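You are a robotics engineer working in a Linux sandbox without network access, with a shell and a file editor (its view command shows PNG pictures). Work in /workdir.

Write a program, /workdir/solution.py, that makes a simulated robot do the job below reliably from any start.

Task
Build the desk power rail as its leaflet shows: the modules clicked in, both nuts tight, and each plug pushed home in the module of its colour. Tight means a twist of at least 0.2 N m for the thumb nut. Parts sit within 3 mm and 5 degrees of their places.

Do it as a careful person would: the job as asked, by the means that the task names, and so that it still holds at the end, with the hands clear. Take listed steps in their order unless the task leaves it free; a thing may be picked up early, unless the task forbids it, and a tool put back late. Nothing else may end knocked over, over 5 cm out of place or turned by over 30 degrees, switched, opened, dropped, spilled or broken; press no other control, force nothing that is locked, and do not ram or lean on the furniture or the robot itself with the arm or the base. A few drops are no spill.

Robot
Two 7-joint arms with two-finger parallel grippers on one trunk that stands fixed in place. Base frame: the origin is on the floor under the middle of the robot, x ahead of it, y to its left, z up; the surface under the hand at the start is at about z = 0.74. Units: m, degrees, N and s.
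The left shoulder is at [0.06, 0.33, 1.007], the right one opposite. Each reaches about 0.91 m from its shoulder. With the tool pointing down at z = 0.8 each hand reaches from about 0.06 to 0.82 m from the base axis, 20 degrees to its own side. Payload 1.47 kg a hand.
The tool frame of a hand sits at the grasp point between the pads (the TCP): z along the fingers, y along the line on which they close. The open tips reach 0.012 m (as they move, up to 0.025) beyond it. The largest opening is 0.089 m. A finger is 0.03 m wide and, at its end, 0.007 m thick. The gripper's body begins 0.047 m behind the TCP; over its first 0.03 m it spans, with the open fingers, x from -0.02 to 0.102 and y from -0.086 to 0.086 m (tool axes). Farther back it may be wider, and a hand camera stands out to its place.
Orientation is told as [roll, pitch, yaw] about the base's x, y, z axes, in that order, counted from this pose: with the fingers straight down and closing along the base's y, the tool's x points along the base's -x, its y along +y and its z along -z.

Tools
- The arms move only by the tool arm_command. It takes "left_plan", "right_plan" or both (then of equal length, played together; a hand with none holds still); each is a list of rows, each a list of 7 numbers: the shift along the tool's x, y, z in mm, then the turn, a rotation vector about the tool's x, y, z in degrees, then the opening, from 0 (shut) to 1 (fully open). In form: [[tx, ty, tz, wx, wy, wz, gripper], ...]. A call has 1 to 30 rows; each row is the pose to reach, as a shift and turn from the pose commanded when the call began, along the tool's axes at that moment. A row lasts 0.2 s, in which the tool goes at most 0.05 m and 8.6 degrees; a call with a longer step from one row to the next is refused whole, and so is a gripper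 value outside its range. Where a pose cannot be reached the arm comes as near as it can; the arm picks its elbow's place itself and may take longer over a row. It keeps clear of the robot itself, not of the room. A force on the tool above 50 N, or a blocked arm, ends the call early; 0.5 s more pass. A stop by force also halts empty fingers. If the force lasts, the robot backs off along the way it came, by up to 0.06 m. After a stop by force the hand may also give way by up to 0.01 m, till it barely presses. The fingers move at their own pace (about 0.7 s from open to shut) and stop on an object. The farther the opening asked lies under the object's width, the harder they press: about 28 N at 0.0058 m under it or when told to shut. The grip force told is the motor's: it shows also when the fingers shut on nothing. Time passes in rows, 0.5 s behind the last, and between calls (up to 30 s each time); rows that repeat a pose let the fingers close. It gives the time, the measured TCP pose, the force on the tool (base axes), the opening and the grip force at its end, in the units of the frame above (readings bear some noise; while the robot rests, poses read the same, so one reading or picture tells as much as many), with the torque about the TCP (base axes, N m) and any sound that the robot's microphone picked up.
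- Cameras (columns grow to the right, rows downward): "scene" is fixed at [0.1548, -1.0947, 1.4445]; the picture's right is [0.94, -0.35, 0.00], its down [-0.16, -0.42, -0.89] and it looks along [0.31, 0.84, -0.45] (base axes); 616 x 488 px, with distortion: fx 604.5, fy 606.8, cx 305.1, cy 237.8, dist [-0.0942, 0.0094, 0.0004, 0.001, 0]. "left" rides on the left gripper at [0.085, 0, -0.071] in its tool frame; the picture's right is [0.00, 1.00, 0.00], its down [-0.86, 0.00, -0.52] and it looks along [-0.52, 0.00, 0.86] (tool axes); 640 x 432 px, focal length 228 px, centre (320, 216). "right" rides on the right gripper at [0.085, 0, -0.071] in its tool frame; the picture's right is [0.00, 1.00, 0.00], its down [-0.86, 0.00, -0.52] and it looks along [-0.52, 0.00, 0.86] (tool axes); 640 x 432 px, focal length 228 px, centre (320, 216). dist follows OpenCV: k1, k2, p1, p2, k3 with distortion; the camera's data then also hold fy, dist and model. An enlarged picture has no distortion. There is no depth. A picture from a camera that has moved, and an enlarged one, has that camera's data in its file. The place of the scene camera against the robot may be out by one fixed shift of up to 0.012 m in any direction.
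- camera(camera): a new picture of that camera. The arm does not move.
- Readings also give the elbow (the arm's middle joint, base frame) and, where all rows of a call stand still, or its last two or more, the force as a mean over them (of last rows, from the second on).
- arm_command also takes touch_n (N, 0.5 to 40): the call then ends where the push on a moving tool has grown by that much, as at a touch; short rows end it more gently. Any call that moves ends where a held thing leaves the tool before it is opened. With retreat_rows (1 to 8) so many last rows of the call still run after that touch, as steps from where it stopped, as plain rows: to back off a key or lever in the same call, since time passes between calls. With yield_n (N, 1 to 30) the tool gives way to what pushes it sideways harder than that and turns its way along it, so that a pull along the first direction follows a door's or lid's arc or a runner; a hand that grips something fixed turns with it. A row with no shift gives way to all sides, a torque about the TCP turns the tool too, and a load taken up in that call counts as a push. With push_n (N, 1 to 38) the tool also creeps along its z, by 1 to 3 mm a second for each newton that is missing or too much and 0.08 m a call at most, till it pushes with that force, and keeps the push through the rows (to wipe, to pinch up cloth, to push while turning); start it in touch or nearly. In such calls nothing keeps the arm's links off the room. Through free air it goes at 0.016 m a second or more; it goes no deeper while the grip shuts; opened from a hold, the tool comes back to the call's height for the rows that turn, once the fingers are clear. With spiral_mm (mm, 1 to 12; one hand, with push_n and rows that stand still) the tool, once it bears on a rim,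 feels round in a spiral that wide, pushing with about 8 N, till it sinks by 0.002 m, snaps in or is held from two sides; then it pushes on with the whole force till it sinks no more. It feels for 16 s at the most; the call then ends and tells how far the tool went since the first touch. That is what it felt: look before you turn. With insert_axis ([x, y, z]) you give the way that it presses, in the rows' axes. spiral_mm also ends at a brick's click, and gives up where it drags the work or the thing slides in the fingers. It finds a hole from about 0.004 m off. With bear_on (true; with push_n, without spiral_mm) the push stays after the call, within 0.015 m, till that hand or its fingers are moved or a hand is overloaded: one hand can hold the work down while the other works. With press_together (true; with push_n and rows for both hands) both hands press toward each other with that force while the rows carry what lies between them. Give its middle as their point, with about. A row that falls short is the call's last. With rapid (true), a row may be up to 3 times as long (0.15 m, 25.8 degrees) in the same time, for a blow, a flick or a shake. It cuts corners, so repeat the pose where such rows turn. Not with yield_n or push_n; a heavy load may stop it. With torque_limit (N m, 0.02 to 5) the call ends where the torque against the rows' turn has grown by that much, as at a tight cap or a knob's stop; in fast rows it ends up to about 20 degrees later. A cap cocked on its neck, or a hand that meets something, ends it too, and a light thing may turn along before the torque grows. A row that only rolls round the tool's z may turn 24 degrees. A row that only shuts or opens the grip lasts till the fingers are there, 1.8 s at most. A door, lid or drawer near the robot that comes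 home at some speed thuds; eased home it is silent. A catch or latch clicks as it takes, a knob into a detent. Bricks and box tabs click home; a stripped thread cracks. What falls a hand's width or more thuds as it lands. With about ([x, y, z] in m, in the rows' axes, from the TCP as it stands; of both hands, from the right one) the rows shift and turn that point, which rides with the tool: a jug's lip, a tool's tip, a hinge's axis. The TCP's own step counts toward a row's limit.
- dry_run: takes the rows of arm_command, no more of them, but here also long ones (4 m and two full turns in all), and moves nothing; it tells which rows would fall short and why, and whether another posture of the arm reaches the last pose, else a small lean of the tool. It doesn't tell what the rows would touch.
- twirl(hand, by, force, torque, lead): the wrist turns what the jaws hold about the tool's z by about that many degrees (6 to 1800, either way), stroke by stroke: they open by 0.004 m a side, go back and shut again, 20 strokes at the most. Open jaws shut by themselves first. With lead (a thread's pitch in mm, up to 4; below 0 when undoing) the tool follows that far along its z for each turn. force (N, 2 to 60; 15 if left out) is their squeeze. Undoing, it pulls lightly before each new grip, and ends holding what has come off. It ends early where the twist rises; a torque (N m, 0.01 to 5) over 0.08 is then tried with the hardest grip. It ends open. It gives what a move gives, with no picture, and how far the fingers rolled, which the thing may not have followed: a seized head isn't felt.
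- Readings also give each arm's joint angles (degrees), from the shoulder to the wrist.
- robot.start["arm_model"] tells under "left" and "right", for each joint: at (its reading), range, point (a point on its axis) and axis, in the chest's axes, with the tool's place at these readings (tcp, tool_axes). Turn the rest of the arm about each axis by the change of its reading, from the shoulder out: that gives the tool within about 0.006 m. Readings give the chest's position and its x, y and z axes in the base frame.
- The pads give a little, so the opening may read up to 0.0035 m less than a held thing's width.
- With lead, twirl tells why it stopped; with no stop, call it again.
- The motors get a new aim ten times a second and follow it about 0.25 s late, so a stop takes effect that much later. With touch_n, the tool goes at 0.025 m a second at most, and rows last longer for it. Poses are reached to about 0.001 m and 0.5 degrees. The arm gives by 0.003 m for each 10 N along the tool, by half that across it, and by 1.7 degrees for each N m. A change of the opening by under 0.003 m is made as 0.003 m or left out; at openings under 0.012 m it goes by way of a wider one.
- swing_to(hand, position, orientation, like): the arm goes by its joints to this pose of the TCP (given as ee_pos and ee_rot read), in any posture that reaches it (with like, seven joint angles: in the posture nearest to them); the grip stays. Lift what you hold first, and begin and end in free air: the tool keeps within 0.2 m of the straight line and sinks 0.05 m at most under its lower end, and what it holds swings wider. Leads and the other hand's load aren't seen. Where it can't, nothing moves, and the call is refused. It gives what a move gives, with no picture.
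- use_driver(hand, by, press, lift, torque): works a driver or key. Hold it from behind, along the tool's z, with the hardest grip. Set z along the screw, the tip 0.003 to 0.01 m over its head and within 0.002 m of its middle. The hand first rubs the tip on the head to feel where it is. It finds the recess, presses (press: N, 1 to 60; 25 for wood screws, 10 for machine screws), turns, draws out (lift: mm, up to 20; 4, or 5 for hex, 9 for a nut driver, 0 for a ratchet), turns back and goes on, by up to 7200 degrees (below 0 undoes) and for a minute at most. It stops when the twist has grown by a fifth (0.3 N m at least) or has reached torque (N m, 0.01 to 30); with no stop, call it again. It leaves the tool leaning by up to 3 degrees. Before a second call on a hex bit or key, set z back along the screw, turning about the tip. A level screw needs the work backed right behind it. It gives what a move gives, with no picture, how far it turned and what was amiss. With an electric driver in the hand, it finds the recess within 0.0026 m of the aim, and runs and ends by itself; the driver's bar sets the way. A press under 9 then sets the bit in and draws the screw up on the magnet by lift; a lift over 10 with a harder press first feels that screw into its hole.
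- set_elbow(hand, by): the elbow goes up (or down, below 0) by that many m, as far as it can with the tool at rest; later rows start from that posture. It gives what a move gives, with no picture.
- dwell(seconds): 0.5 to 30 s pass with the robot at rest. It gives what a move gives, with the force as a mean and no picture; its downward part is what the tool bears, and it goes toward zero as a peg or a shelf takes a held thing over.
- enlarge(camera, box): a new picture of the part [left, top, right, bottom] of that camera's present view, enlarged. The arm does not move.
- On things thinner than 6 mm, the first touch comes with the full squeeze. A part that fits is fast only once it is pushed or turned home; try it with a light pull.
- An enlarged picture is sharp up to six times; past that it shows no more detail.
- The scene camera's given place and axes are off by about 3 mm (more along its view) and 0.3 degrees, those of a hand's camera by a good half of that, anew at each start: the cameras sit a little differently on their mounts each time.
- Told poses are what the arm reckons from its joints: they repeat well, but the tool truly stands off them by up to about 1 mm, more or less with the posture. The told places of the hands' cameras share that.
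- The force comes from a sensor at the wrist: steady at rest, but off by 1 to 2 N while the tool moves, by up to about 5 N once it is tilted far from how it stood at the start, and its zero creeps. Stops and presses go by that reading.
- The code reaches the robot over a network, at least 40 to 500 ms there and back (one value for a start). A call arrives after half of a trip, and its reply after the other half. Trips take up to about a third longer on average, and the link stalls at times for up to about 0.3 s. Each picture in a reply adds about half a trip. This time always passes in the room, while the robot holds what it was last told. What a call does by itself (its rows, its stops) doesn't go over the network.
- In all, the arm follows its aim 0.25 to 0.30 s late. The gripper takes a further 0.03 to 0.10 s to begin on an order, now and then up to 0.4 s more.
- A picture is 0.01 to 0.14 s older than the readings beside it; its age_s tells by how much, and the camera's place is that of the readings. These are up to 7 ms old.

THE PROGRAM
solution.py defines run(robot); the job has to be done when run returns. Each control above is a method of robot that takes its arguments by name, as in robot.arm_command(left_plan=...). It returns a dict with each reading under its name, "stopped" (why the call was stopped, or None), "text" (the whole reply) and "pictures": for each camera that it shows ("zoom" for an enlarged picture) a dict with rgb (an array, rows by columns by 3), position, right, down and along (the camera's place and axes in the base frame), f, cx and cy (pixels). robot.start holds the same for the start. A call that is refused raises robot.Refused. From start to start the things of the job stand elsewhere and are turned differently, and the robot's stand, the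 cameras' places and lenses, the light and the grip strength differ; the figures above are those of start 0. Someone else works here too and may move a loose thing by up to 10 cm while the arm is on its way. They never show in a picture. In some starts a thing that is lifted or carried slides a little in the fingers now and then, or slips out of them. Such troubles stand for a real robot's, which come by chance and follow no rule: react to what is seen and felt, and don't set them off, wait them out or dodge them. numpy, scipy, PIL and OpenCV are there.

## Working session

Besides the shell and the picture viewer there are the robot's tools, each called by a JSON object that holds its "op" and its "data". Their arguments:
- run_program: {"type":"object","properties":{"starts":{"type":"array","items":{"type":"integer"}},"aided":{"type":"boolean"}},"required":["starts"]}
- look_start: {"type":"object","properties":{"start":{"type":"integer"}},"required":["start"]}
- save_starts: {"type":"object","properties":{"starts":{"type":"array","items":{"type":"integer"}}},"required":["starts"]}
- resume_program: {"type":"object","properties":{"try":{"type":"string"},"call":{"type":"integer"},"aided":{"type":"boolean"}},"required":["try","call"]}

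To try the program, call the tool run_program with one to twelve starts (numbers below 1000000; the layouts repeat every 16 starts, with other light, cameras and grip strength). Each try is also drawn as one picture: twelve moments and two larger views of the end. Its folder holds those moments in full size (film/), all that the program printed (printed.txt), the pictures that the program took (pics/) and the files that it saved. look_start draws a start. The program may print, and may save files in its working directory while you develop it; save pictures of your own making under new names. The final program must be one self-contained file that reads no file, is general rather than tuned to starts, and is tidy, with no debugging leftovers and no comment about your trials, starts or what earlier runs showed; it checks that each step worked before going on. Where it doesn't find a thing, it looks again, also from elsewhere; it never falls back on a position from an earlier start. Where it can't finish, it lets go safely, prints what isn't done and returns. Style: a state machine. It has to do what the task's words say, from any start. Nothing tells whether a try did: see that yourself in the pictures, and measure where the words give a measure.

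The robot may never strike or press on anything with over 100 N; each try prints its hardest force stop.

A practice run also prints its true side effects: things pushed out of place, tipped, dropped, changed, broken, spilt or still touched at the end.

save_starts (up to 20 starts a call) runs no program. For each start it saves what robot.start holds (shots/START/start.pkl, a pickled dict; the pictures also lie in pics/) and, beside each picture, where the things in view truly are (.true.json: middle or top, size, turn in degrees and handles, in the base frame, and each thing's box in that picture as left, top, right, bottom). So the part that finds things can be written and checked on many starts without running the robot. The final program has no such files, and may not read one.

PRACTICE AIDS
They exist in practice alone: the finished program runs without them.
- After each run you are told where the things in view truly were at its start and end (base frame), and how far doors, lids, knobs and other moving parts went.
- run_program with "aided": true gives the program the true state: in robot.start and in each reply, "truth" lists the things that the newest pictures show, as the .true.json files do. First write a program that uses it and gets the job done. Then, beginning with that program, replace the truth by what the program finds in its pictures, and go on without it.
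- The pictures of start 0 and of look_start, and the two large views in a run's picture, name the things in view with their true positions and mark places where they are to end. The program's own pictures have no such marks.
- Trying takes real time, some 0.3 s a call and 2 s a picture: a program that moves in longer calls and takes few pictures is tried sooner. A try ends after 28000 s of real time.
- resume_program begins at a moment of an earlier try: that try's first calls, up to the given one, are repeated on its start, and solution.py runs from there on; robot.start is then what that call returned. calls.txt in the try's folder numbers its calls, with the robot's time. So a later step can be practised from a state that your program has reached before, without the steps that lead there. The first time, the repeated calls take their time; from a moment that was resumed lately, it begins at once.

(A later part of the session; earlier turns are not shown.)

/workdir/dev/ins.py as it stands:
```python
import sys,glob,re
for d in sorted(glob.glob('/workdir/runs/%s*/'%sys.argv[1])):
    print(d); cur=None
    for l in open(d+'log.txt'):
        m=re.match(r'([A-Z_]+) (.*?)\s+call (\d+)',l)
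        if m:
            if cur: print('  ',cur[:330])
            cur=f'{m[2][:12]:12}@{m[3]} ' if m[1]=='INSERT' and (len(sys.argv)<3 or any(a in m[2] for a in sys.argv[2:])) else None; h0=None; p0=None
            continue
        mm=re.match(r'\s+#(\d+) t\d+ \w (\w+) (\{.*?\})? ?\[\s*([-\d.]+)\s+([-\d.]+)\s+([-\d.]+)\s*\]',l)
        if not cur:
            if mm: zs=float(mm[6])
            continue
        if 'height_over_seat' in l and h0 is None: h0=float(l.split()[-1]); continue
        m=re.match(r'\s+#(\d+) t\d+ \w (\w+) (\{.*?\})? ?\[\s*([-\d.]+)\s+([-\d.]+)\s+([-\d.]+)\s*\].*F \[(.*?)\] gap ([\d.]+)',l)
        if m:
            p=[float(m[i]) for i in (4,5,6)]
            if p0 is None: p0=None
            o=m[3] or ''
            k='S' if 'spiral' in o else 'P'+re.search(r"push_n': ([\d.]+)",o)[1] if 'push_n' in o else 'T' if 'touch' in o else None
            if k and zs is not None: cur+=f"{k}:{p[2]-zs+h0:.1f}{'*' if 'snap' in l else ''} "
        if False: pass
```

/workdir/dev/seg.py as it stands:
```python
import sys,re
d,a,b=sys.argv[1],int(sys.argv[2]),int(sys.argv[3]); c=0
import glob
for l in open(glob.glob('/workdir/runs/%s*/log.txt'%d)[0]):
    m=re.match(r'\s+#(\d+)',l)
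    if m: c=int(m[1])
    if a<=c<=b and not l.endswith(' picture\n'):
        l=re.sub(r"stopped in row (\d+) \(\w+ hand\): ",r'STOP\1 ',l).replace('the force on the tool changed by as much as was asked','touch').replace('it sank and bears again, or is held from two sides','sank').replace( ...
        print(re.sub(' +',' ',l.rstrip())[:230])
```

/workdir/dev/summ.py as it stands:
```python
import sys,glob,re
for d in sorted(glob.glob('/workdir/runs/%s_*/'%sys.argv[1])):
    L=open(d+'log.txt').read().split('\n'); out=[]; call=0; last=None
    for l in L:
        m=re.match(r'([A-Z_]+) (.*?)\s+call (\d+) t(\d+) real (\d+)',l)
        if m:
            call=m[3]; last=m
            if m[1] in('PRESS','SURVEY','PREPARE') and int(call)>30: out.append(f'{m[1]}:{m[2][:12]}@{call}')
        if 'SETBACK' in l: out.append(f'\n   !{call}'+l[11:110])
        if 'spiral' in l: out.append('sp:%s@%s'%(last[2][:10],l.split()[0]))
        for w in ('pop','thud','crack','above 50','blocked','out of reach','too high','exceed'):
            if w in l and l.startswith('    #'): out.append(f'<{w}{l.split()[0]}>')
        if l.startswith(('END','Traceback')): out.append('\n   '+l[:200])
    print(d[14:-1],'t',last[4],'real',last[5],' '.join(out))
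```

```bash
cd /workdir && cat src/h_bench.py; cat dev/wrap.py dev/build.py dev/ed.py
```

```text
# --------------------------------------------------------- the bench as known

class Room:
    """The solids of (shape, pose) pairs as boxes, to be kept clear of."""

    def __init__(self, things):
        solids = [(solid, T) for shape, T in things for solid in shape.solids]
        self.centres = np.array([apply(T, solid.mean(axis=0)) for solid, T in solids])
        self.axes = np.array([T[:3, :3] for _, T in solids])
        self.halves = np.array([(solid[1] - solid[0]) / 2 for solid, _ in solids])

    def local(self, points, which=slice(None)):
        return np.einsum("...ok,okj->...oj", points[..., None, :] - self.centres[which], self.axes[which])

    def distances(self, points, which=slice(None)):
        return np.linalg.norm(np.maximum(np.abs(self.local(points, which)) - self.halves[which], 0), axis=-1)

    def clearance(self, boxes, poses, far=15 * MM):
        """For each pose, the least gap (up to `far`) between the room and boxes that ride with it."""
        poses = np.asarray(poses)
        R, halves = poses[:, :3, :3], (boxes[:, 1] - boxes[:, 0]) / 2
        centres, radii = boxes.mean(axis=1) @ R.transpose(0, 2, 1) + poses[:, None, :3, 3], np.linalg.norm(halves, axis=1)
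        gaps = np.full(len(poses), far)
        for b, (half, radius) in enumerate(zip(halves, radii)):
            n, o = np.nonzero(self.distances(centres[:, b]) < radius + far)
            own = R[n].transpose(0, 2, 1) @ self.axes[o]
            ways = np.concatenate([own, np.broadcast_to(np.eye(3), own.shape),
                                   np.cross(own[:, :, None], np.eye(3)).reshape(-1, 9, 3)], axis=1)
            ways /= np.maximum(np.linalg.norm(ways, axis=2, keepdims=True), 1e-6)
            offset = np.einsum("nk,nkj->nj", centres[n, b] - self.centres[o], self.axes[o])
            gap = (np.abs(ways @ offset[..., None]) - np.abs(ways) @ self.halves[o][..., None])[..., 0] \
                - np.abs(ways @ own.transpose(0, 2, 1)) @ half
            np.minimum.at(gaps, n, gap.max(axis=1))
        return gaps

    def heights(self, places):
        """The height of the topmost surface at each place."""
        start, way = self.local(places * [1, 1, 0]), self.axes[:, 2] + 1e-12
        a, b = (-self.halves - start) / way, (self.halves - start) / way
        bottom, top = np.minimum(a, b).max(axis=2), np.maximum(a, b).min(axis=2)
        return np.where(bottom < top, top, 0.0).max(axis=1)


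class Bench:
    """The rail's pose and the parts, and what follows from them."""

    def __init__(self):
        self.rail, self.parts, self.decoys = None, leaflet_parts(), []

    def seat(self, part):
        return self.rail @ part.seat

    def host(self, plug):
        return next(part for part in self.parts if part.kind == "module" and part.colour == plug.colour)

    def known(self, *without):
        return [(part.shape, part.pose) for part in self.parts if part.pose is not None and part not in without]

    def fixtures(self):
        return [(shape, self.rail) for shape in (BOARD, HOLDER, CHANNEL, CLOTH, FURNITURE)] \
            + [(LEAFLET, self.rail @ LEAFLET_FOOT)]

    def room(self, *without):
        return Room(self.fixtures() + self.known(*without))

    def screens(self, place, *without, rail=True, span=0.1):
        """Gives, for a picture, what may hide things round this place."""
        things = [(shape, T, 0.7 * MM) for shape, T in self.known(*without)]
        things += [(shape, self.rail, -1.5 * MM) for shape in (BOARD, HOLDER, CHANNEL)[:2 + rail]]
        things = [thing for thing in things if Room([thing[:2]]).distances(place).min() < span]
        return lambda picture: [*things, (picture.fingers, picture.tool, 1.5 * MM)]

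    def levels(self, place, *without):
        """The heights of the surfaces on which something round this place may rest."""
        around = place + np.vstack([ring(0, 0, 0, d, n)[:, :3] for d, n in ((10, 5), (35, 12), (70, 16))])
        heights = self.room(*without).heights(around)
        heights = heights[(heights > self.rail[2, 3] - 0.025) & (heights < self.rail[2, 3] + 0.04)]
        values, counts = np.unique(np.round(heights / (0.5 * MM)) * 0.5 * MM, return_counts=True)
        return sorted(values[np.argsort(-counts)][:3]) or [self.rail[2, 3] + TABLE * MM]

    def within(self, limits, points, margin=0.0):
        local = apply(inverse(self.rail), points)[..., :2]
        return ((local > limits[0, :2] - margin) & (local < limits[1, :2] + margin)).all(axis=-1)

    def sight_rail(self, place, pictures, loose=(), along=2.0, reach=0.09):
        """The rail's pose as these pictures show it round a place; gives (score, pose)."""
        back = inverse(self.rail)
        members = [(RAIL, np.eye(4))] + [(part.shape, part.seat) for part in self.parts if part.placed
                                         and Room([(part.shape, self.seat(part))]).distances(place).min() < reach]
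        things = [(shape, T, 1.5 * MM) for shape, T in loose]

        def screens(picture):
            return [*things, (picture.fingers, picture.tool, 1.5 * MM)]

        def fitted(start, reaches):
            return fit(assembly, start, pictures, reaches, (along, 2, 1, 0.15, 0.15, 0.5), screens, self.rail[:3, :3])[::-1]

        assembly = Assembly(members, apply(back, place), reach)
        rough = fitted(self.rail, WIDE)[1]
        across = [self.rail @ pose([apply(back, rough[:3, 3])[0], y * MM, 0]) for y in np.arange(-4, 4.1, 1)]
        return fitted(max((fitted(start, FINE[:3]) for start in across), key=first)[1], FINE)

    def white_balance(self, pictures):
        """A camera's colour cast, from the bare board."""
        grid = np.stack(np.meshgrid(np.arange(-370, 370, 8), np.arange(-64, 230, 8), 0), axis=-1).reshape(-1, 3) * MM
        grid = grid[(np.abs(grid[:, 0]) > 215 * MM) | (np.abs(grid[:, 1] - 42 * MM) > 85 * MM)]
        colours = np.vstack([sample(picture, apply(self.rail, grid)) for picture in pictures])
        return np.median(tones(colours, 0)[1], axis=0) - BOARD_TINT

    def plans(self, pictures):
        """The pictures redrawn over the whole bench, with the known parts left out."""
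        centre = apply(self.rail, SEARCH_AREA.mean(axis=0) + 10 * MM * Z)
        half = np.abs(self.rail[:2, :2]) @ (SEARCH_AREA[1, :2] - SEARCH_AREA[0, :2]) / 2
        return [Plan(picture, centre, half, 2.5 * MM, self.known()) for picture in pictures]

    def spots(self, colour, plans, count=4):
        """(Strength, place) pairs where something of this colour shows that is not accounted for."""
        points = plans[0].points
        wood = self.within(BOARD.bounds, points, -10 * MM) & ~self.within(CHANNEL.bounds, points, 2 * MM)
        votes = views = 0
        for plan in plans:
            paint = likeness(colour, plan.tint)
            if colour == "white":
                paint *= ramp(plan.contrast, 0.12, 0.28)
            elif colour == "black":
                paint = np.maximum(paint * ramp(-plan.contrast, 0.25, 0.5), 0.5 * likeness("red", plan.tint))
            elif colour == "grey":
                paint *= wood * (1 - ramp(np.abs(plan.contrast + 0.1), 0.25, 0.45))
            votes, views = votes + paint * plan.seen, views + plan.seen
        share = (votes / np.maximum(views, 1) * self.within(SEARCH_AREA, points)).astype(np.float32)
        share = cv2.GaussianBlur(share, (0, 0), 5.5 if colour == "black" else 3.5)
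        peaks = (share >= cv2.dilate(share, np.ones((13, 13), np.uint8))) & (share > 0.15)
        found = []
        for strength, place in sorted(zip(share[peaks], points[peaks]), key=first, reverse=True):
            weight = np.maximum(share * (np.linalg.norm(points - place, axis=2) < 25 * MM) - 0.5 * strength, 0)
            if all(np.linalg.norm(place - other) > 25 * MM for _, other in found):
                found.append((float(strength), np.tensordot(weight, points, 2) / weight.sum()))
        return [spot for spot in found[:count] if spot[0] > 0.4 * found[0][0]]

    def outlines(self, part, pictures):
        """Places round where a part was last seen whose edges look like its own."""
        place, levels = part.last_seen, self.levels(part.last_seen, part)
        plans = [Plan(p, [*place[:2], np.mean(levels) + 12 * MM], 0.17, 2 * MM, self.known()) for p in self.showing(place, pictures)]
        poses = [part.shape.resting(R, place, level) for R in attitudes(part, True) for level in levels]
        found = match(part.shape, poses, plans, 0.11, part.colour)
        return [(0.4, apply(T, part.shape.middle)) for T in distinct(found, part, 3)]

    def showing(self, place, pictures, count=2):
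        """The pictures that show a place best."""
        def border(picture):
            pixel = picture.project(place)
            return min(*pixel, *(picture.size - pixel)) / picture.f * np.linalg.norm(picture.eye - place)
        ranked = sorted(pictures, key=border, reverse=True)
        return [p for p in ranked if border(p) > 22 * MM][:count] or ranked[:1]

    def examine(self, part, place, pictures, **options):
        return recognise(part, self.showing(place, pictures), place, self.levels(place, part),
                         self.screens(place, part), **options)

    def find_missing(self, pictures, least=0.2):
        """Share out the things that the pictures show among the parts that have no pose."""
        missing = [part for part in self.parts if part.pose is None and part.kind != "fascia"]
        plans, places, found = self.plans(pictures), [], {}
        for part in {part.looks: part for part in missing}.values():
            spots = self.spots(part.colour, plans)
            if part.last_seen is not None and part.colour not in COLOURS:
                spots += self.outlines(part, pictures)
            for strength, place in spots:
                score, T = self.examine(part, place, pictures, good=0.45)
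                middle = apply(T, part.shape.middle)
                if score > least and Room(self.known() + [(CHANNEL, self.rail)]).distances(middle).min() > 2 * MM:
                    k = next((k for k, other in enumerate(places) if np.linalg.norm(other - middle) < 21 * MM), len(places))
                    places[k:k + 1] = places[k:k + 1] or [middle]
                    doubts = sum(looks == part.looks and np.linalg.norm(middle - other) < 20 * MM for looks, other in self.decoys)
                    entry = score * (0.3 + 0.7 * ramp(strength, 0.1, 0.85)) * 0.4 ** doubts, tidy(part, T)
                    found[part.looks, k] = max(entry, found.get((part.looks, k), entry), key=first)
        scores = np.array([[found.get((part.looks, k), [0])[0] for k in range(len(places))] for part in missing])
        for i, k in zip(*linear_sum_assignment(scores.reshape(len(missing), len(places)), maximize=True)):
            if scores[i, k]:
                missing[i].pose = found[missing[i].looks, k][1]

    def in_holder(self, plug, pictures):
        """The pose of a plug if it stands in its holder, else None."""
        T = self.rail @ pose(np.array([plug.stand, HOLDER_Y, HOLDER_TOP]) * MM)
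        views, screens = self.showing(T[:3, 3], pictures, 3), self.screens(T[:3, 3], plug)
        T, score = fit(plug.shape, T, views, WIDE, STANDING, screens)
        if score > 0.2 and painted(plug, T, views, screens) > 0.5:
            return T

    def still_there(self, part, pictures):
        """Whether the pictures show a part where it is believed to lie."""
        place = part.middle
        score, T = settle(part, part.pose, self.showing(place, pictures), self.levels(place, part), self.screens(place, part))
        return score > 0.22 and np.linalg.norm(apply(T, part.shape.middle) - place) < 6 * MM

    def follow_rail(self, place, pictures, loose, reach):
        """Sight the rail round a place and keep up with a board that has slid; gives the sighted pose."""
        score, rail = self.sight_rail(place, pictures, loose, reach=reach)
        if score < 0.2:
            return self.rail
        slide = 0.5 * (apply(rail @ inverse(self.rail), place) - place) * [1, 1, 0]
        self.rail = shifted(self.rail, slide)
        for part in self.parts:
            part.pose = shifted(part.pose, slide) if part.placed else part.pose
        return rail

    def offset_from_seat(self, part, pictures):
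        """The part's pose in the frame of its seat if it is in or just above it, else None."""
        seat, reach = self.seat(part), part.shape.radius + 0.06
        seat = self.follow_rail(seat[:3, 3], pictures, [(part.shape, seat)], reach) @ part.seat
        screens = self.screens(seat[:3, 3], part, span=reach)
        starts = [pose(height * MM * Z) for height in (0, 3, 6, 9)]
        if part.kind == "module":
            starts += [pose(np.array([-tilt / 3, 0, 1.3]) * MM, turn(Y, tilt)) for tilt in (-7, 7)]
        found = [fit(part.shape, seat @ start, pictures, NEAR, (2, 2, 3, 4, 4, 2), screens)[::-1] for start in starts]
        score, T = max(found, key=first)
        if score > 0.25 and (part.kind == "fascia" or painted(part, T, pictures, screens) > 0.4):
            return inverse(seat) @ T

    def find_fascia(self, pictures, near):
        """Search round a pose for the fascia; gives (score, pose)."""
        fascia = next(part for part in self.parts if part.kind == "fascia")
        screens, found = self.screens(near[:3, 3], fascia, span=0.3), []
        levels = {*self.levels(near[:3, 3], fascia), self.rail[2, 3]}
        poses = [pose([*near[:2, 3], level], turn(Z, heading(near) + yaw)) for yaw in np.arange(-45, 46, 1.5) for level in levels]
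        hidden = [] if self.within(CHANNEL.bounds, near[:3, 3]) else [(CHANNEL, self.rail)]
        for picture in self.showing(near[:3, 3], pictures):
            plan = Plan(picture, [*near[:2, 3], min(levels)], 0.36, 2 * MM, hidden)
            for _, T in match(FASCIA, poses, [plan], 0.12)[:3]:
                found.append(fit(FASCIA, T, pictures, WIDE + FINE, screens=screens)[::-1])
        return max(found, key=first)


def find_rail(picture):
    """Search a wide picture for the rail; gives (score, pose)."""
    plan = Plan(picture, RAIL_GUESS[:3, 3], (0.3, 0.5), 2 * MM)
    poses = [RAIL_GUESS @ pose(R=turn(Z, yaw)) for yaw in np.arange(-30, 31, 1.5)]
    rough = match(NESTED_RAIL, poses, [plan], (0.16, 0.27))[:3]
    return max((fit(NESTED_RAIL, T, [picture], WIDE, (20, 20, 3, 0.1, 0.1, 5))[::-1] for _, T in rough), key=first)


# ---- development logging
import pickle, time, traceback, os
_LOG = open('log.txt', 'w')
_S = dict(calls=0, job=None, truth={}, t0=time.time())
np.set_printoptions(precision=1, suppress=True, linewidth=250)
def say(*a): print(*a, file=_LOG, flush=True)
def _notes(reply):
    return [l[:150] for l in reply['text'].split('\n') if l and not l.startswith(('left_', 'right_', 'time', 'chest')) and 'joints allow' not in l]
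def _p(T): return '%s r%s' % (T[:3, 3] / MM, rotvec(T[:3, :3]))
_call = Link.__call__
def _logged(self, name, **k):
    _S['calls'] += 1
    r = _call(self, name, **k)
    job = _S['job']
    for t in r.get('truth', []): _S['truth'].setdefault(t['name'], {}); _S['last'] = r['truth']
    if name in ('camera', 'enlarge'): return r
    side = k.get('hand') or ('left' if 'left_plan' in k else 'right')
    g = lambda n: r[f'{side}_{n}']
    opts = {a: (np.round(b, 2).tolist() if not isinstance(b, str) else b) for a, b in k.items() if not a.endswith('_plan') and a not in ('hand', 'like', 'position', 'orientation', 'insert_axis')}
    n = [x.replace('; the commanded pose', '|').split('|')[0] for x in _notes(r)]
    say('    #%d t%.0f %s %s%s %s' % (_S['calls'], r['time'], side[0], name[:3], len(k.get(side + '_plan', [])), opts or ''), np.array(g('ee_pos')) / MM, g('ee_rot'), 'F', g('contact_force'), 'gap %.1f' % (g('finger_gap') / MM), n or '')
    return r
Link.__call__ = _logged
_wrap = Arm.wrap
def _keep(self, shot):
    p = _wrap(self, shot); p.name = 'p%04d' % _S['calls']
    pickle.dump(dict(f=p.f, cx=p.centre[0], cy=p.centre[1], camera=p.camera, tool=p.tool, gap=p.gap, balance=self.balance, extra=_S.pop('last', None),
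                     png=cv2.imencode('.png', p.rgb[:, :, ::-1])[1].tobytes()), open(p.name + '.pkl', 'wb'))
    say('    #%d picture' % _S['calls'])
    return p
Arm.wrap = _keep
def _snapshot(job, state):
    b = job.bench; ix = lambda p: None if p is None else b.parts.index(p)
    return dict(state=state.name, rail=b.rail, parts=[{k: v for k, v in vars(p).items() if k not in ('shape', 'looks')} for p in b.parts],
                arms=[{k: (v if k != 'told_mounts' else v[-20:]) for k, v in vars(a).items() if k not in ('link', 'chain')} for a in job.arms], arm=job.arms.index(job.arm), part=ix(job.part),
                move=None if job.move is None else (ix(job.move.part), job.arms.index(job.move.arm), *job.move[2:]), whim=job.planner.whim,
                job={k: v for k, v in vars(job).items() if k not in ('link', 'bench', 'arms', 'planner', 'arm', 'part', 'move')}, calls=_S['calls'])
def _restore(job, s):
    b = job.bench; b.rail = s['rail']
    for p, d in zip(b.parts, s['parts']): vars(p).update(d)
    for a, d in zip(job.arms, s['arms']): vars(a).update(d)
    job.arm = job.arms[s['arm']]; job.part = None if s['part'] is None else b.parts[s['part']]
    job.move = None if s['move'] is None else Move(b.parts[s['move'][0]], job.arms[s['move'][1]], *s['move'][2:])
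    job.planner.whim = s['whim']; vars(job).update(s['job']); _S['calls'] = s['calls']
    return State[s['state']]
def _state(state):
    f = getattr(Job, state.name.lower())
    def g(self):
        say('%s %s  call %d t%.0f real %.0f' % (state.name, self.part.name if self.part else '', _S['calls'], self.link.readings['time'], time.time() - _S['t0']))
        pickle.dump(_snapshot(self, state), open('s%04d_%s.pkl' % (_S['calls'], state.name), 'wb'))
        try: r = f(self)
        except Setback as e:
            say('  !!SETBACK', state.name, self.part.name if self.part else '', e); raise
        if state is State.PLAN and self.move:
            m = self.move; say('  move', m.part.name, m.arm.side, 'final' if m.final else 'transfer', 'w%.0f' % (m.width / MM), 'lean %.0f>%.0f' % (tilts(m.part.pose @ m.hold), tilts(m.goal @ m.hold)), 'goal', _p(m.goal))
        if state is State.LOCATE: say('  located', self.part.middle / MM, 'tilt %.0f' % angle(self.part.pose[:3, 2], Z), 'head %.0f' % heading(self.part.pose), self.part.sure_of_way)
        if state is State.FIND_RAIL: say('  rail', _p(self.bench.rail))
        if state is State.SURVEY: say('  survey', [(p.name[:10], None if p.pose is None else np.round(p.middle / MM).astype(int).tolist()) for p in self.bench.parts if not p.placed])
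        return r
    setattr(Job, state.name.lower(), g)
for _s in State:
    if _s is not State.DONE: _state(_s)
def _trace(owner, name, fmt):
    f = getattr(owner, name) if owner else globals()[name]
    def g(*a, **k):
        r = f(*a, **k); say('  ' + name, fmt(r, *a, **k)); return r
    setattr(owner, name, g) if owner else globals().__setitem__(name, g)
_trace(None, 'held_pose', lambda r, part, hold, pic: '%.2f shift(tool) %s' % (r[0], _p(inverse(pic.tool) @ r[1] @ hold)))
_trace(None, 'find_rail', lambda r, pic: '%.2f %s' % (r[0], _p(r[1])))
_trace(Bench, 'sight_rail', lambda r, b, place, *a, **k: '%.2f off %s r%s' % (r[0], (apply(r[1] @ inverse(b.rail), place) - place) / MM, rotvec((inverse(b.rail) @ r[1])[:3, :3])))
_trace(Bench, 'offset_from_seat', lambda r, *a: 'None' if r is None else _p(r))
_trace(Bench, 'examine', lambda r, b, part, *a, **k: '%s %.2f %s tilt %.0f' % (part.name, r[0], apply(r[1], part.shape.middle) / MM, angle(r[1][:3, 2], Z)))
_trace(Job, 'height_over_seat', lambda r, j: '%.1f' % r)
_trace(Arm, 'calibrate', lambda r, a: '%s %s' % (r, _p(inverse(NOMINAL_MOUNT) @ a.mount)))
_fit = fit
def fit(*a, **k):
    r = _fit(*a, **k)
    import sys
    who = sys._getframe(1).f_code.co_name
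    if who in ('pick', 'locate', 'find_rail'): say('  fit', who, '%.2f' % r[1], 'moved', (apply(r[0], a[0].middle) - apply(a[1], a[0].middle)) / MM, '%.1f deg' % apart(r[0], a[1])[1])
    return r
RESUME = None
def run(robot):
    job = _S['job'] = Job(robot) if RESUME is None else None
    try:
        if RESUME is None: job.run()
        else:
            import base64
            s, first_readings = pickle.loads(base64.b64decode(RESUME))
            robot.start.update({k: v for k, v in first_readings.items() if k not in robot.start})
            job = _S['job'] = Job(robot); job.run(_restore(job, s))
    except Exception:
        say(traceback.format_exc()); raise
    say('END', job.trouble, [p.name for p in job.bench.parts if not p.placed])
import glob,sys,pickle,base64
src=''.join(open(f).read() for f in sorted(glob.glob('/workdir/src/[a-j]_*.py')))
if 'final' not in sys.argv:
    w=open('/workdir/dev/wrap.py').read()
    for a in sys.argv[1:]:
        if a.endswith('.pkl'):
            s=pickle.load(open(a,'rb')); n=int(a.split('start')[1].split('/')[0])%16
            st=pickle.load(open(f'/workdir/shots/{n}/start.pkl','rb')); st={k:v for k,v in st.items() if k not in('pictures','truth')}
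            w=w.replace('RESUME = None','RESUME = %r'%base64.b64encode(pickle.dumps((s,st))).decode()); print('resume at call',s['calls'],s['state'])
        elif a.endswith('.py'): w+=open(a).read()
    src+=w
open('/workdir/solution.py','w').write(src)
compile(src,'solution.py','exec')
def sub(fn,a,b,n=1):
    fn='/workdir/'+fn; s=open(fn).read(); assert a in s,(fn,a); open(fn,'w').write(s.replace(a,b,n))
def between(fn,a,b,new):
    fn='/workdir/'+fn; s=open(fn).read(); i=s.index(a); j=s.index(b,i+1); open(fn,'w').write(s[:i]+new+s[j:])
```

```bash
cd /workdir && python3 dev/summ.py 012 | cut -c1-220 | head -90; python3 dev/ins.py 012 module | cut -c1-260 | head -70
```

```text
012_start32 t 3124 real 4731 
   !42 PICK switch module the switch module has moved sp:second whi@#161 sp:second whi@#166 sp:blank modu@#247 SURVEY:blank module@265 
   !288 PICK blank module the fingers missed the blank module SURVEY:blank module@305 SURVEY:blank module@331 sp:blank modu@#368 sp:usb module@#438 sp:network mo@#556 sp:network mo@#561 
   !579 PICK network module the network module has moved sp:network mo@#602 SURVEY:network modu@620 SURVEY:network modu@647 SURVEY:network modu@673 SURVEY:network modu@699 SURVEY:network modu@725 SURVEY:network modu@751 
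   END could not take the part: the network module has moved []
012_start33 t 2554 real 4402 sp:switch mod@#57 sp:switch mod@#62 sp:first whit@#96 sp:red socket@#157 sp:blank modu@#226 sp:blank modu@#259 PRESS:blank module@277 sp:usb module@#309 sp:phone modu@#381 sp:network mo@#416 
   !591 INSERT first end block stopped in row 5 (left hand): the force on the tool passed its limit at 55  sp:second thu@#751 sp:red charge@#801 sp:usb stick@#837 PRESS:network test@882 PRESS:network test@895 sp:video st
   END could not put the part in: stopped in row 5 (left hand): the force on the tool passed its limit at 55 N (the readings are from after the stop); the commanded pose is now the measured one []
012_start34 t 2170 real 3426 sp:switch mod@#57 sp:switch mod@#62 sp:first whit@#96 sp:first whit@#101 sp:first whit@#106 sp:second whi@#140 sp:red socket@#173 sp:phone modu@#321 sp:network mo@#374 sp:network mo@#379 sp:n
   !444 ALIGN audio module there is no way to the pose sp:audio modu@#471 sp:video modu@#522 sp:first end @#579 sp:red charge@#791 sp:usb stick@#826 
   !854 ALIGN network tester there is no way to the pose 
   !872 ALIGN network tester there is no way to the pose 
   END could not line the part up over its seat: there is no way to the pose []
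012_start37 t 4011 real 6947 
   !21 SURVEY  there is no way to the pose SURVEY:@32 
   !32 SURVEY  there is no way to the pose SURVEY:@34 
   !34 SURVEY  there is no way to the pose SURVEY:@36 
   !36 SURVEY  there is no way to the pose SURVEY:@38 sp:switch mod@#74 PRESS:switch modul@88 sp:first whit@#138 sp:first whit@#143 
   !167 ALIGN second white socket module the part slipped from the fingers SURVEY:second white@174 
   !174 SURVEY second white socket module there is no way to the pose SURVEY:second white@185 
   !185 SURVEY second white socket module there is no way to the pose SURVEY:second white@187 
   !187 SURVEY second white socket module there is no way to the pose SURVEY:second white@189 sp:second whi@#246 sp:second whi@#251 sp:red socket@#304 sp:blank modu@#338 PRESS:blank module@356 PRESS:blank module@373 PRES
   !407 SURVEY blank module there is no way to the pose 
   !418 CHOOSE blank module the blank module is not to be seen SURVEY:blank module@418 
   !418 SURVEY blank module there is no way to the pose SURVEY:blank module@420 
   !420 SURVEY blank module there is no way to the pose SURVEY:blank module@422 sp:blank modu@#459 <out of reach#496> 
   !495 PICK usb module a pose was out of reach <out of reach#497> 
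   !496 RECOVER usb module a pose was out of reach <out of reach#498> 
   !497 RECOVER usb module a pose was out of reach <out of reach#499> 
   !498 RECOVER usb module a pose was out of reach sp:phone modu@#568 SURVEY:phone module@586 
   !586 SURVEY phone module there is no way to the pose 
   !597 CHOOSE phone module the phone module is not to be seen SURVEY:phone module@597 sp:phone modu@#634 SURVEY:phone module@652 
   !652 SURVEY phone module there is no way to the pose 
   !663 CHOOSE phone module the phone module is not to be seen SURVEY:phone module@663 sp:phone modu@#699 PRESS:phone module@713 PRESS:phone module@726 sp:network mo@#771 PRESS:network modu@785 PRESS:network modu@793 sp:
   !1129 PICK video module the video module has moved PRESS:video module@1141 PRESS:video module@1158 PRESS:video module@1175 sp:video modu@#1207 PRESS:video module@1253 PRESS:video module@1270 sp:first end @#1308 sp:sec
   !1386 INSERT second end block stopped in row 4 (right hand): the force on the tool passed its limit at 5 
   !1398 LOCATE second end block the second end block is not where it was seen SURVEY:second end b@1404 
   !1404 SURVEY second end block there is no way to the pose SURVEY:second end b@1415 sp:second end@#1454 sp:second end@#1479 sp:fascia@#1515 sp:red charge@#1649 sp:video stic@#1740 
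   END could not look over the bench for the loose parts: there is no way to the pose []
/workdir/runs/012_start32/
   switch modul@98 T:5.0 P7:4.3 P8:4.3 P15:4.1 P22:-0.2* 
   first white @127 T:5.1 P7:4.2 P8:4.2 P15:3.5 P22:0.6* 
   second white@157 T:7.9 P7:6.8 S:4.0 T:4.8 P7:4.8 S:0.4* T:0.3 P8:0.3 P15:0.2 P22:0.0 
   red socket m@195 T:3.1 P8:-0.1* P15:-0.1 P22:-0.4 
   blank module@243 T:7.9 P7:7.0 S:1.5 T:1.5 P8:1.4 P15:1.4 P22:0.7 P28:-1.1 P33:-1.5 P38:-1.6 P38:-1.6 
   blank module@364 T:6.4 P7:6.0 S:0.1 T:0.3 P8:0.3 P15:0.2 P22:-0.2 P28:-2.0* 
   usb module  @434 T:25.4 P7:10.8 S:0.1* T:0.2 P8:0.2 P15:0.1 P22:-0.8 
   phone module@505 T:7.1 P7:2.8 P8:2.8 P15:0.4* P22:0.4 
   network modu@552 T:7.6 P7:7.4 S:4.9 T:4.7 P7:4.7 S:1.6 T:1.6 P8:1.5 P15:1.3 P22:0.7 P28:0.3 P33:-1.8 P38:-1.9 P38:-1.9 
   network modu@598 T:8.0 P7:7.3 S:1.4 T:1.5 P8:1.3 P15:1.3 P22:0.8 P28:-1.2 P33:-2.3 P38:-2.4 P38:-2.4 
   network modu@855 T:7.0 P7:6.6 S:1.2 T:1.2 P8:1.0 P15:1.0 P22:0.3 P28:-1.3 P33:-2.3 P38:-2.4 P38:-2.4 
   audio module@944 T:5.1* P7:4.4 P8:4.3 P15:2.9 P22:-0.2* 
   video module@991 T:7.5 P7:6.8 S:4.4 T:4.3 P8:4.4 P15:4.3 P22:3.0 P28:-1.1* 
/workdir/runs/012_start33/
   switch modul@53 T:6.5 P7:5.2 S:4.2 T:5.0 P7:5.0 S:4.0 T:3.9 P8:4.0 P15:3.8 P22:0.7* 
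   first white @92 T:7.1 P7:6.0 S:2.9 T:2.8 P8:2.8 P15:2.8* P22:3.3 
   second white@125 T:1.3 P8:1.3 P15:1.3 P22:1.1* 
   red socket m@153 T:5.8 P7:4.5 S:0.3* T:0.3 P8:-0.0 P15:-0.0 P22:-0.1 
   blank module@222 T:7.8 P7:7.3 S:1.0 T:1.0 P8:0.8 P15:0.8 P22:0.7 P28:0.5 P33:-0.7 P38:-2.6 P38:-2.6 
   blank module@255 T:9.6 P7:8.3 S:3.3 T:3.2 P8:1.8 P15:1.8 P22:1.6 P28:1.5 P33:1.3 P38:0.9 P38:0.9 
   usb module  @305 T:8.1 P7:7.3 S:4.4 T:4.3 P8:4.3 P15:4.3 P22:4.0 P28:-0.3* 
   phone module@377 T:9.1 P7:8.0 S:4.6 T:4.1 P8:4.1 P15:3.7 P22:3.6 P28:3.2 P33:-1.1* 
   network modu@412 T:8.8 P7:7.9 S:4.9 T:4.5 P7:4.5 S:4.2 T:4.2 P8:4.2 P15:4.1 P22:3.9 P28:0.4* 
   audio module@471 T:5.8 P7:5.0 S:3.3 T:4.6 P7:4.6 S:3.3 T:3.2 P8:3.3 P15:3.2 P22:-0.2* 
   video module@528 T:25.1 P7:10.9 S:6.8 T:6.0 P7:4.9 S:0.3* T:0.3 P8:0.2 P15:0.2 P22:0.1 
/workdir/runs/012_start34/
   switch modul@53 T:6.1 P7:5.1 S:4.0 T:4.5 P7:4.5 S:2.2 T:0.5 P8:0.5 P15:0.5 P22:0.2 
   first white @92 T:7.9 P7:6.0 S:4.3 T:4.6 P7:4.6 S:4.1 T:5.1 P7:5.1 S:3.6 T:3.1 P8:3.1 P15:1.0* P22:0.7 
   second white@136 T:8.3 P7:7.8 S:2.9 T:0.5* P8:0.5 P15:0.5 P22:0.4 
   red socket m@169 T:9.5 P7:7.5 S:4.3 T:-0.4* P8:-0.4 P15:-0.5 P22:-0.6 
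   blank module@221 T:3.2 P8:3.1 P15:3.1 P22:1.0* 
   usb module  @268 T:5.3 P7:1.0* P8:1.0 P15:1.0 P22:0.9 
   phone module@317 T:5.9 P7:5.5 S:0.8* T:0.7 P8:0.7 P15:0.6 P22:0.5 
   network modu@370 T:8.0 P7:7.1 S:5.1 T:5.3 P7:5.3 S:4.6 T:4.7 P7:4.6 S:0.8* T:0.8 P8:0.8 P15:0.7 P22:0.7 
   audio module@467 T:8.1 P7:7.7 S:4.7 T:0.2* P8:-0.2 P15:-0.2 P22:-0.3 
   video module@518 T:8.1 P7:8.1 S:5.4 T:4.4 P8:4.4 P15:4.4 P22:4.3 P28:-1.3* 
/workdir/runs/012_start37/
   switch modul@70 T:7.5 P7:5.3 S:4.1 T:4.0 P8:4.0 P15:4.0 P22:0.2* 
   first white @134 T:6.4 P7:5.0 S:3.9 T:4.7 P7:4.7 S:3.8 T:3.0 P8:2.9 P15:0.7* P22:0.4 
   second white@242 T:6.2 P7:5.0 S:4.2 T:4.7 P7:4.7 S:4.2 T:4.3 P8:4.3 P15:4.2 P22:0.4* 
   red socket m@300 T:5.8 P7:4.9 S:0.2* T:0.1 P8:-0.1 P15:-0.1 P22:-0.3 
   blank module@334 T:5.2 P7:5.1 S:1.3 T:0.4 P8:0.1 P15:0.1 P22:-0.8 P28:-1.7 P33:-2.0 P38:-2.2 P38:-2.2 
   blank module@455 T:26.7 P7:20.8 S:4.0 T:4.0 P8:4.0 P15:3.4 P22:-0.8* 
   usb module  @517 T:5.3 P7:0.5* P8:0.5 P15:0.4 P22:0.2 
   phone module@564 T:7.9 P7:6.8 S:1.2 T:1.2 P8:1.2 P15:1.2 P22:1.1 P28:-1.4 P33:-2.6 P38:-2.7 P38:-2.7 
   phone module@630 T:8.3 P7:7.4 S:1.6 T:1.6 P8:1.7 P15:1.7 P22:1.6 P28:-0.8 P33:-2.6 P38:-2.7 P38:-2.7 
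   phone module@695 T:6.0 P7:4.4 S:3.8 T:3.7 P8:3.7 P15:3.6 P22:-0.2* 
   network modu@767 T:8.6 P7:7.6 S:0.6* T:0.7 P8:0.6 P15:0.6 P22:0.5 
   audio module@837 T:5.5 P7:1.9 P8:1.9 P15:0.5* P22:0.2 
   video module@883 T:26.9 P7:26.7 S:1.3 T:1.3 P8:1.2 P15:1.2 P22:0.4 P28:-1.1 P33:-2.4 P38:-2.5 P38:-2.5 
   video module@967 T:25.9 P7:16.8 S:1.4 T:1.9 P8:1.8 P15:1.5 P22:0.4 P28:-1.3 P33:-1.5 P38:-1.5 P38:-1.5 
   video module@1051 T:8.4 P7:8.0 S:7.3 T:8.2 P7:8.1 S:1.2 T:1.7 P8:1.6 P15:1.5 P22:0.6 P28:-1.0 P33:-1.5 P38:-1.7 P38:-1.7 
   video module@1203 T:8.1 P7:7.9 S:0.9 T:1.2 P8:1.1 P15:1.1 P22:1.1 P28:0.6 P33:-0.7 P38:-0.9 P38:-0.9 
   video module@1236 T:1.8 P8:1.8 P15:1.6 P22:-0.3 P28:-0.8 P33:-5.2 P38:-5.4 P38:-5.5 
```

```bash
cd /workdir && for k in block fascia nut charger stick tester; do python3 dev/ins.py 012 $k | cut -c1-200 | grep -v '^/work'; done; grep -h -A12 'VERIFY.*block' runs/012_start3*/log.txt | grep offset_from
```

```text
   first end bl@1025 T:-1.7 
   first end bl@1045 T:34.5 P7:34.5 S:15.8 T:-1.5 
   second end b@1076 T:-0.3 
   first end bl@565 T:35.7 P7:24.2 S:0.0 T:-3.9 
   first end bl@591 T:32.3 P7:21.6 S:-3.2 
   first end bl@623 T:0.2 
   second end b@649 T:-0.3 
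   first end bl@555 T:0.7 
   first end bl@575 T:20.6 P7:20.6 S:0.2 T:0.4 
   second end b@605 T:0.6 
   first end bl@1304 T:36.2 P7:36.2 S:0.3 T:0.3 
   second end b@1334 T:33.5 P7:33.5 S:17.6 T:-1.5 
   second end b@1360 T:33.6 P7:33.6 S:-1.8 T:-1.6 
   second end b@1386 T:19.5 P7:19.4 S:-0.7 
   second end b@1450 T:34.8 P7:34.8 S:-1.4 T:-1.4 
   second end b@1475 T:34.9 P7:35.0 S:-3.0 T:-1.6 
   fascia      @1107 T:0.5 
   fascia      @679 T:0.8 
   fascia      @636 T:5.1 P7:-0.3 
   fascia      @1511 T:6.6 P7:3.0 S:-0.2* T:-0.1 
   first thumb @1155 T:5.7 
   second thumb@1190 T:5.9 
   first thumb @709 T:5.3 
   second thumb@747 T:13.7 P7:13.6 S:6.3 T:6.2 
   first thumb @704 T:12.4 P7:6.2 
   second thumb@742 T:5.6 
   first thumb @1563 T:7.1 
   second thumb@1600 T:6.6 
   red charger @1232 T:7.2 P7:4.4 P8:4.3 P15:3.2 P22:-1.4* 
   red charger @797 T:10.8 P7:8.8 S:3.2 T:3.3 P8:3.3 P15:2.9 P22:-1.2* 
   red charger @787 T:15.6 P7:15.6 S:5.9 T:6.0 P8:6.0 P15:5.8 P22:5.1 P28:2.9 P33:-1.7* 
   red charger @1645 T:14.1 P7:9.2 S:2.8 T:1.5 P8:1.5 P15:1.5 P22:1.4 P28:-2.9* 
   usb stick   @1261 T:7.8 P7:6.4 P8:6.4 P15:5.2 P22:1.0* 
   video stick @1352 T:6.6 P7:6.5 S:3.3 T:2.2 P8:2.2 P15:2.1 P22:1.9 P28:-2.6* 
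   usb stick   @833 T:9.7 P7:7.3 S:5.3 T:5.4 P8:5.4 P15:4.9 P22:-0.1* 
   video stick @925 T:7.1 P7:7.0 S:4.2 T:4.0 P8:4.0 P15:3.9 P22:1.9 P28:-2.6* 
   usb stick   @822 T:6.9 P7:6.6 S:4.1 T:4.5 P8:4.5 P15:4.4 P22:2.4 P28:1.5 P33:-6.0* 
   video stick @929 T:6.1 P8:4.8 P15:4.2 P22:2.3 P28:2.1 P33:-2.7* 
   usb stick   @1679 T:3.6 P8:2.7 P15:2.2 P22:-2.0* 
   video stick @1736 T:7.0 P7:6.9 S:3.7 T:3.4 P8:3.4 P15:3.3 P22:1.6 P28:1.1 P33:-6.3* 
   network test@1290 T:6.3 P8:6.2 P15:6.2 P22:6.0 P28:5.8 P33:5.6 P38:1.5 P38:-6.6 
   network test@869 T:5.3 P8:4.3 P15:1.8 P22:-0.5* 
   network test@899 T:5.0 P8:4.6 P15:4.5 P22:0.2 P28:-2.3* 
   network test@1707 T:4.2 P8:3.2 P15:2.6 P22:1.8 P28:-2.5* 
  offset_from_seat [1.4 0.8 2.8] r[ 0.3 -2.8  0. ]
  offset_from_seat [0.7 0.5 0.1] r[ 0.  -1.8  0.3]
  offset_from_seat [ 0.2  0.3 -0.4] r[ 0.3 -0.3  0.2]
  offset_from_seat [-0.1 -0.2  3.9] r[-0.2 -1.7  0. ]
  offset_from_seat [ 0.6  0.  -0.1] r[-0.  -1.3  0.2]
  offset_from_seat [-0.3 -0.2  1.1] r[ 0.2  2.  -0.2]
  offset_from_seat [-0.6 -0.5  4. ] r[-0.2 -1.5  0.2]
  offset_from_seat [-0.1  0.8  0.2] r[ 0.4 -1.2  0.1]
  offset_from_seat [-1.   1.1  0.7] r[0.  1.9 0.1]
  offset_from_seat [-0.1  0.1 -0.2] r[ 0.3 -0.2  0.1]
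  offset_from_seat [ 1.8 -1.   3.4] r[-0.1 -3.   0.1]
  offset_from_seat [ 1.7 -0.7  3.3] r[-0.3 -2.9  0. ]
  offset_from_seat [2.5 0.8 2.4] r[-0.3 -1.7  0.1]
  offset_from_seat [ 0.6 -0.   0. ] r[-0.1 -0.4 -0.3]
```

```bash
cd /workdir && python3 dev/seg.py 012_start34 510 540 | cut -c1-250; python3 dev/seg.py 012_start37 484 500 | cut -c1-250
```

```text
 #510 t1045 l arm4 [391.7 4.2 801.7] [-0.8,0.0,120.1] F [0.6,-0.7,0.5] gap 58.8
 #511 t1047 l arm6 {T: 5} [391.9 3.5 777.1] [-0.8,0.0,120.1] F [0.8,-0.4,-0.1] gap 58.8
 #512 t1048 l arm1 [392. 3.6 777.1] [-0.8,0.0,120.1] F [0.3,-0.5,0.2] gap 44.8
 #513 t1050 l arm5 [391.9 3.9 799.8] [-0.8,0.1,120.1] F [0.8,-0.3,-0.6] gap 44.8
ALIGN video module call 513 t1050 real 1569
 #514 t1054 l arm17 [ 530.6 -143.4 846.1] [0.2,0.0,90.2] F [0.7,-0.3,-0.1] gap 44.8
 held_pose 0.71 shift(tool) [-0.2 -0. 0.5] r[-0.1 0.1 0.1]
 sight_rail 0.39 off [0.3 1.4 0.4] r[ 0. -0. 0.1]
 #516 t1055 l arm3 [ 530. -142.7 835.4] [0.2,0.0,89.7] F [0.5,-0.4,0.5] gap 44.8
 held_pose 0.77 shift(tool) [-0.2 -0. 0.1] r[-0.1 0.1 0.1]
 sight_rail 0.39 off [0.1 1.5 0.5] r[0. 0. 0.1]
 #518 t1057 l arm2 [ 530. -142.6 832.6] [-0.2,0.1,90.1] F [1.4,-0.8,0.9] gap 44.8
INSERT video module call 518 t1057 real 1579
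 height_over_seat 32.5
 #519 t1059 l arm8 {T: 5} [ 531.8 -142.8 808.2] [-0.5,0.5,90.1] F [2.7,-2.3,0.3] gap 44.8 ['STOP8 touch']
 height_over_seat 8.0
 #520 t1060 l arm5 {P: 7} [ 531.8 -143.1 808.2] [-0.5,0.0,90.1] F [0.9,-0.1,7.6] gap 44.8
 height_over_seat 8.1
 #521 t1062 l arm2 [ 532. -143.2 808.2] [-0.3,-0.2,90.1] F [-1.0,0.5,4.8] gap 44.8
 #522 t1078 l arm5 {P: 10,S: 2.5} [ 532.1 -143.7 805.5] [0.0,-0.7,90.2] F [-3.8,4.0,8.3] gap 44.8 ['the left went: [0.0004,-0.0003,-0.0028]']
 #523 t1079 l arm1 [ 532.1 -143.9 805.4] [-0.3,-0.5,91.2] F [-4.9,5.0,11.7] gap 44.8
 height_over_seat 5.4
 #524 t1080 l arm2 {T: 5} [ 532.1 -144.4 804.5] [-0.3,-0.4,91.4] F [1.5,-1.8,-0.1] gap 44.8 ['STOP2 touch']
 height_over_seat 4.5
 height_over_seat 4.5
 #525 t1082 l arm5 {P: 8} [ 532.2 -144.4 804.5] [-0.2,-0.3,91.4] F [-2.7,2.9,6.7] gap 44.8
 #526 t1084 l arm5 {P: 15} [ 532.3 -144.3 804.5] [-0.2,-0.2,91.4] F [-3.9,3.6,14.1] gap 44.8
 #527 t1085 l arm5 {P: 22} [ 532.3 -144.5 804.4] [-0.4,-0.2,91.6] F [-6.0,5.9,22.0] gap 44.8
 #528 t1087 l arm5 {P: 28} [ 532.5 -144.5 798.8] [-0.7,0.1,91.4] F [-5.3,6.0,27.5] gap 45.1 ['heard: snap']
 #529 t1088 l arm3 [ 532.6 -144.8 798.8] [-0.6,-0.5,91.4] F [-9.2,7.6,15.4] gap 45.1
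 #530 t1089 l arm1 [ 532.7 -145.1 798.1] [-0.6,-0.6,91.4] F [0.5,0.1,0.4] gap 52.9
 #531 t1091 l arm6 [ 532.7 -145.8 835.5] [0.0,-0.2,91.4] F [0.9,-0.3,0.1] gap 53.2
 #532 t1092 l arm3 [ 532.3 -145.2 843.8] [-0.3,-0.2,90.1] F [0.5,-0.4,-0.1] gap 53.2
VERIFY video module call 532 t1092 real 1667
 #533 t1097 l arm21 [359.9 419.9 999.2] [-0.1,0.2,179.9] F [0.3,-0.9,0.1] gap 53.2
 #534 t1100 r arm12 [ 465.8 -214.8 884.8] [0.1,14.7,-180.0] F [-1.1,0.2,0.1] gap 57.1
 #535 t1102 r arm1 [ 465.7 -214.8 884.9] [0.2,15.2,-179.9] F [-1.1,0.2,0.1] gap 88.8
 #537 t1104 r arm9 [464.3 -54.5 885.5] [0.0,15.0,-180.0] F [-1.2,0.3,0.0] gap 88.8
 sight_rail 0.41 off [-0. -0.5 0.8] r[0. 0. 0.2]
 offset_from_seat [ 0.9 -0.9 0.3] r[-1.4 0.6 1.3]
CHOOSE video module call 538 t1104 real 1676
LOCATE first end block call 538 t1104 real 1676
 #539 t1108 r arm15 [ 360.2 -420.6 999.8] [0.1,0.3,-179.9] F [-1.0,0.4,0.1] gap 88.8
 #540 t1112 l arm17 [679.8 93.6 879.9] [0.1,15.1,-179.9] F [-0.2,-1.3,-0.2] gap 53.2
 #484 t1083 r arm5 [ 708.6 -294.3 800.9] [-20.1,3.0,-136.6] F [-0.7,0.4,0.2] gap 44.8
SET_DOWN usb module call 484 t1083 real 1691
 #485 t1090 r arm30 [383.7 95.9 853.2] [-0.7,59.1,-120.6] F [-1.5,0.2,0.6] gap 44.8
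 #486 t1093 r arm9 [377.1 103.9 794. ] [0.3,60.1,-119.6] F [-1.6,-0.2,0.2] gap 44.8
 held_pose 0.77 shift(tool) [ 0.1 -0. 0.3] r[-0.1 -0.2 0.1]
 #488 t1096 r arm7 {T: 3} [377. 104.2 769.8] [0.3,60.1,-119.6] F [-1.5,-0.5,1.4] gap 44.8 ['STOP7 touch']
 #489 t1097 r arm1 [377. 104.2 769.8] [0.3,60.1,-119.7] F [-1.6,0.0,0.7] gap 57.3
 #490 t1099 r arm6 [377.5 103.9 814.4] [0.2,60.1,-119.7] F [-1.7,-0.2,0.5] gap 57.3
CHOOSE usb module call 490 t1099 real 1713
LOCATE usb module call 490 t1099 real 1713
 #491 t1104 r arm18 [319.6 35.6 863.4] [0.0,15.1,-180.0] F [0.1,1.1,0.4] gap 57.3
 #492 t1105 r arm1 [319.7 35.5 863.3] [0.0,15.1,-179.9] F [0.1,0.9,0.6] gap 89.0
 #494 t1108 r arm9 [319.5 195.6 862.7] [0.2,14.9,-179.9] F [0.1,0.8,0.6] gap 89.0
 examine usb module 0.40 [381. 111.1 754. ] tilt 0
 located [381. 111.1 754. ] tilt 0 head -120 True
PLAN usb module call 495 t1108 real 1723
 move usb module left final w45 lean 0>0 goal [529.3 58.2 762.7] r[ -0. -0. -90.]
PICK usb module call 495 t1108 real 1724
 #496 t1114 r arm8 [318.9 194.3 911.1] [-0.4,15.1,-179.9] F [-0.2,0.7,0.2] gap 89.0 ['right hand out of reach,approached as far as the arm can: row 5 (row 5: joint 6 at its end (1 is at the shoulder); short by 0.009 m and 0.0 degr
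 !!SETBACK PICK usb module a pose was out of reach
RECOVER usb module call 496 t1114 real 1728
 #497 t1115 r arm6 [319.3 193.3 928. ] [-1.1,15.5,-179.9] F [-0.1,1.0,0.3] gap 89.0 ['right hand out of reach,approached as far as the arm can: row 4 (row 4: joint 6 at its end (1 is at the shoulder); short by 0.017 m and 1.0 degr
 !!SETBACK RECOVER usb module a pose was out of reach
RECOVER usb module call 497 t1115 real 1729
 #498 t1117 r arm6 [317.1 190.9 944.2] [-1.7,15.7,-179.7] F [-0.5,1.2,0.5] gap 89.0 ['right hand out of reach,approached as far as the arm can: row 4 (row 4: joint 6 at its end (1 is at the shoulder); short by 0.018 m and 1.0 degr
 !!SETBACK RECOVER usb module a pose was out of reach
RECOVER usb module call 498 t1117 real 1731
 #499 t1118 r arm6 [316.8 189.2 961.4] [-2.4,15.7,-179.9] F [0.0,1.1,0.7] gap 89.0 ['right hand out of reach,approached as far as the arm can: row 4 (row 4: joint 6 at its end (1 is at the shoulder); short by 0.018 m and 1.0 degre
 !!SETBACK RECOVER usb module a pose was out of reach
RECOVER usb module call 499 t1118 real 1732
CHOOSE usb module call 499 t1118 real 1732
LOCATE usb module call 499 t1118 real 1732
 #500 t1121 r arm9 [336.5 175. 828.6] [-0.1,15.5,-179.9] F [-0.2,0.9,0.7] gap 89.0
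```

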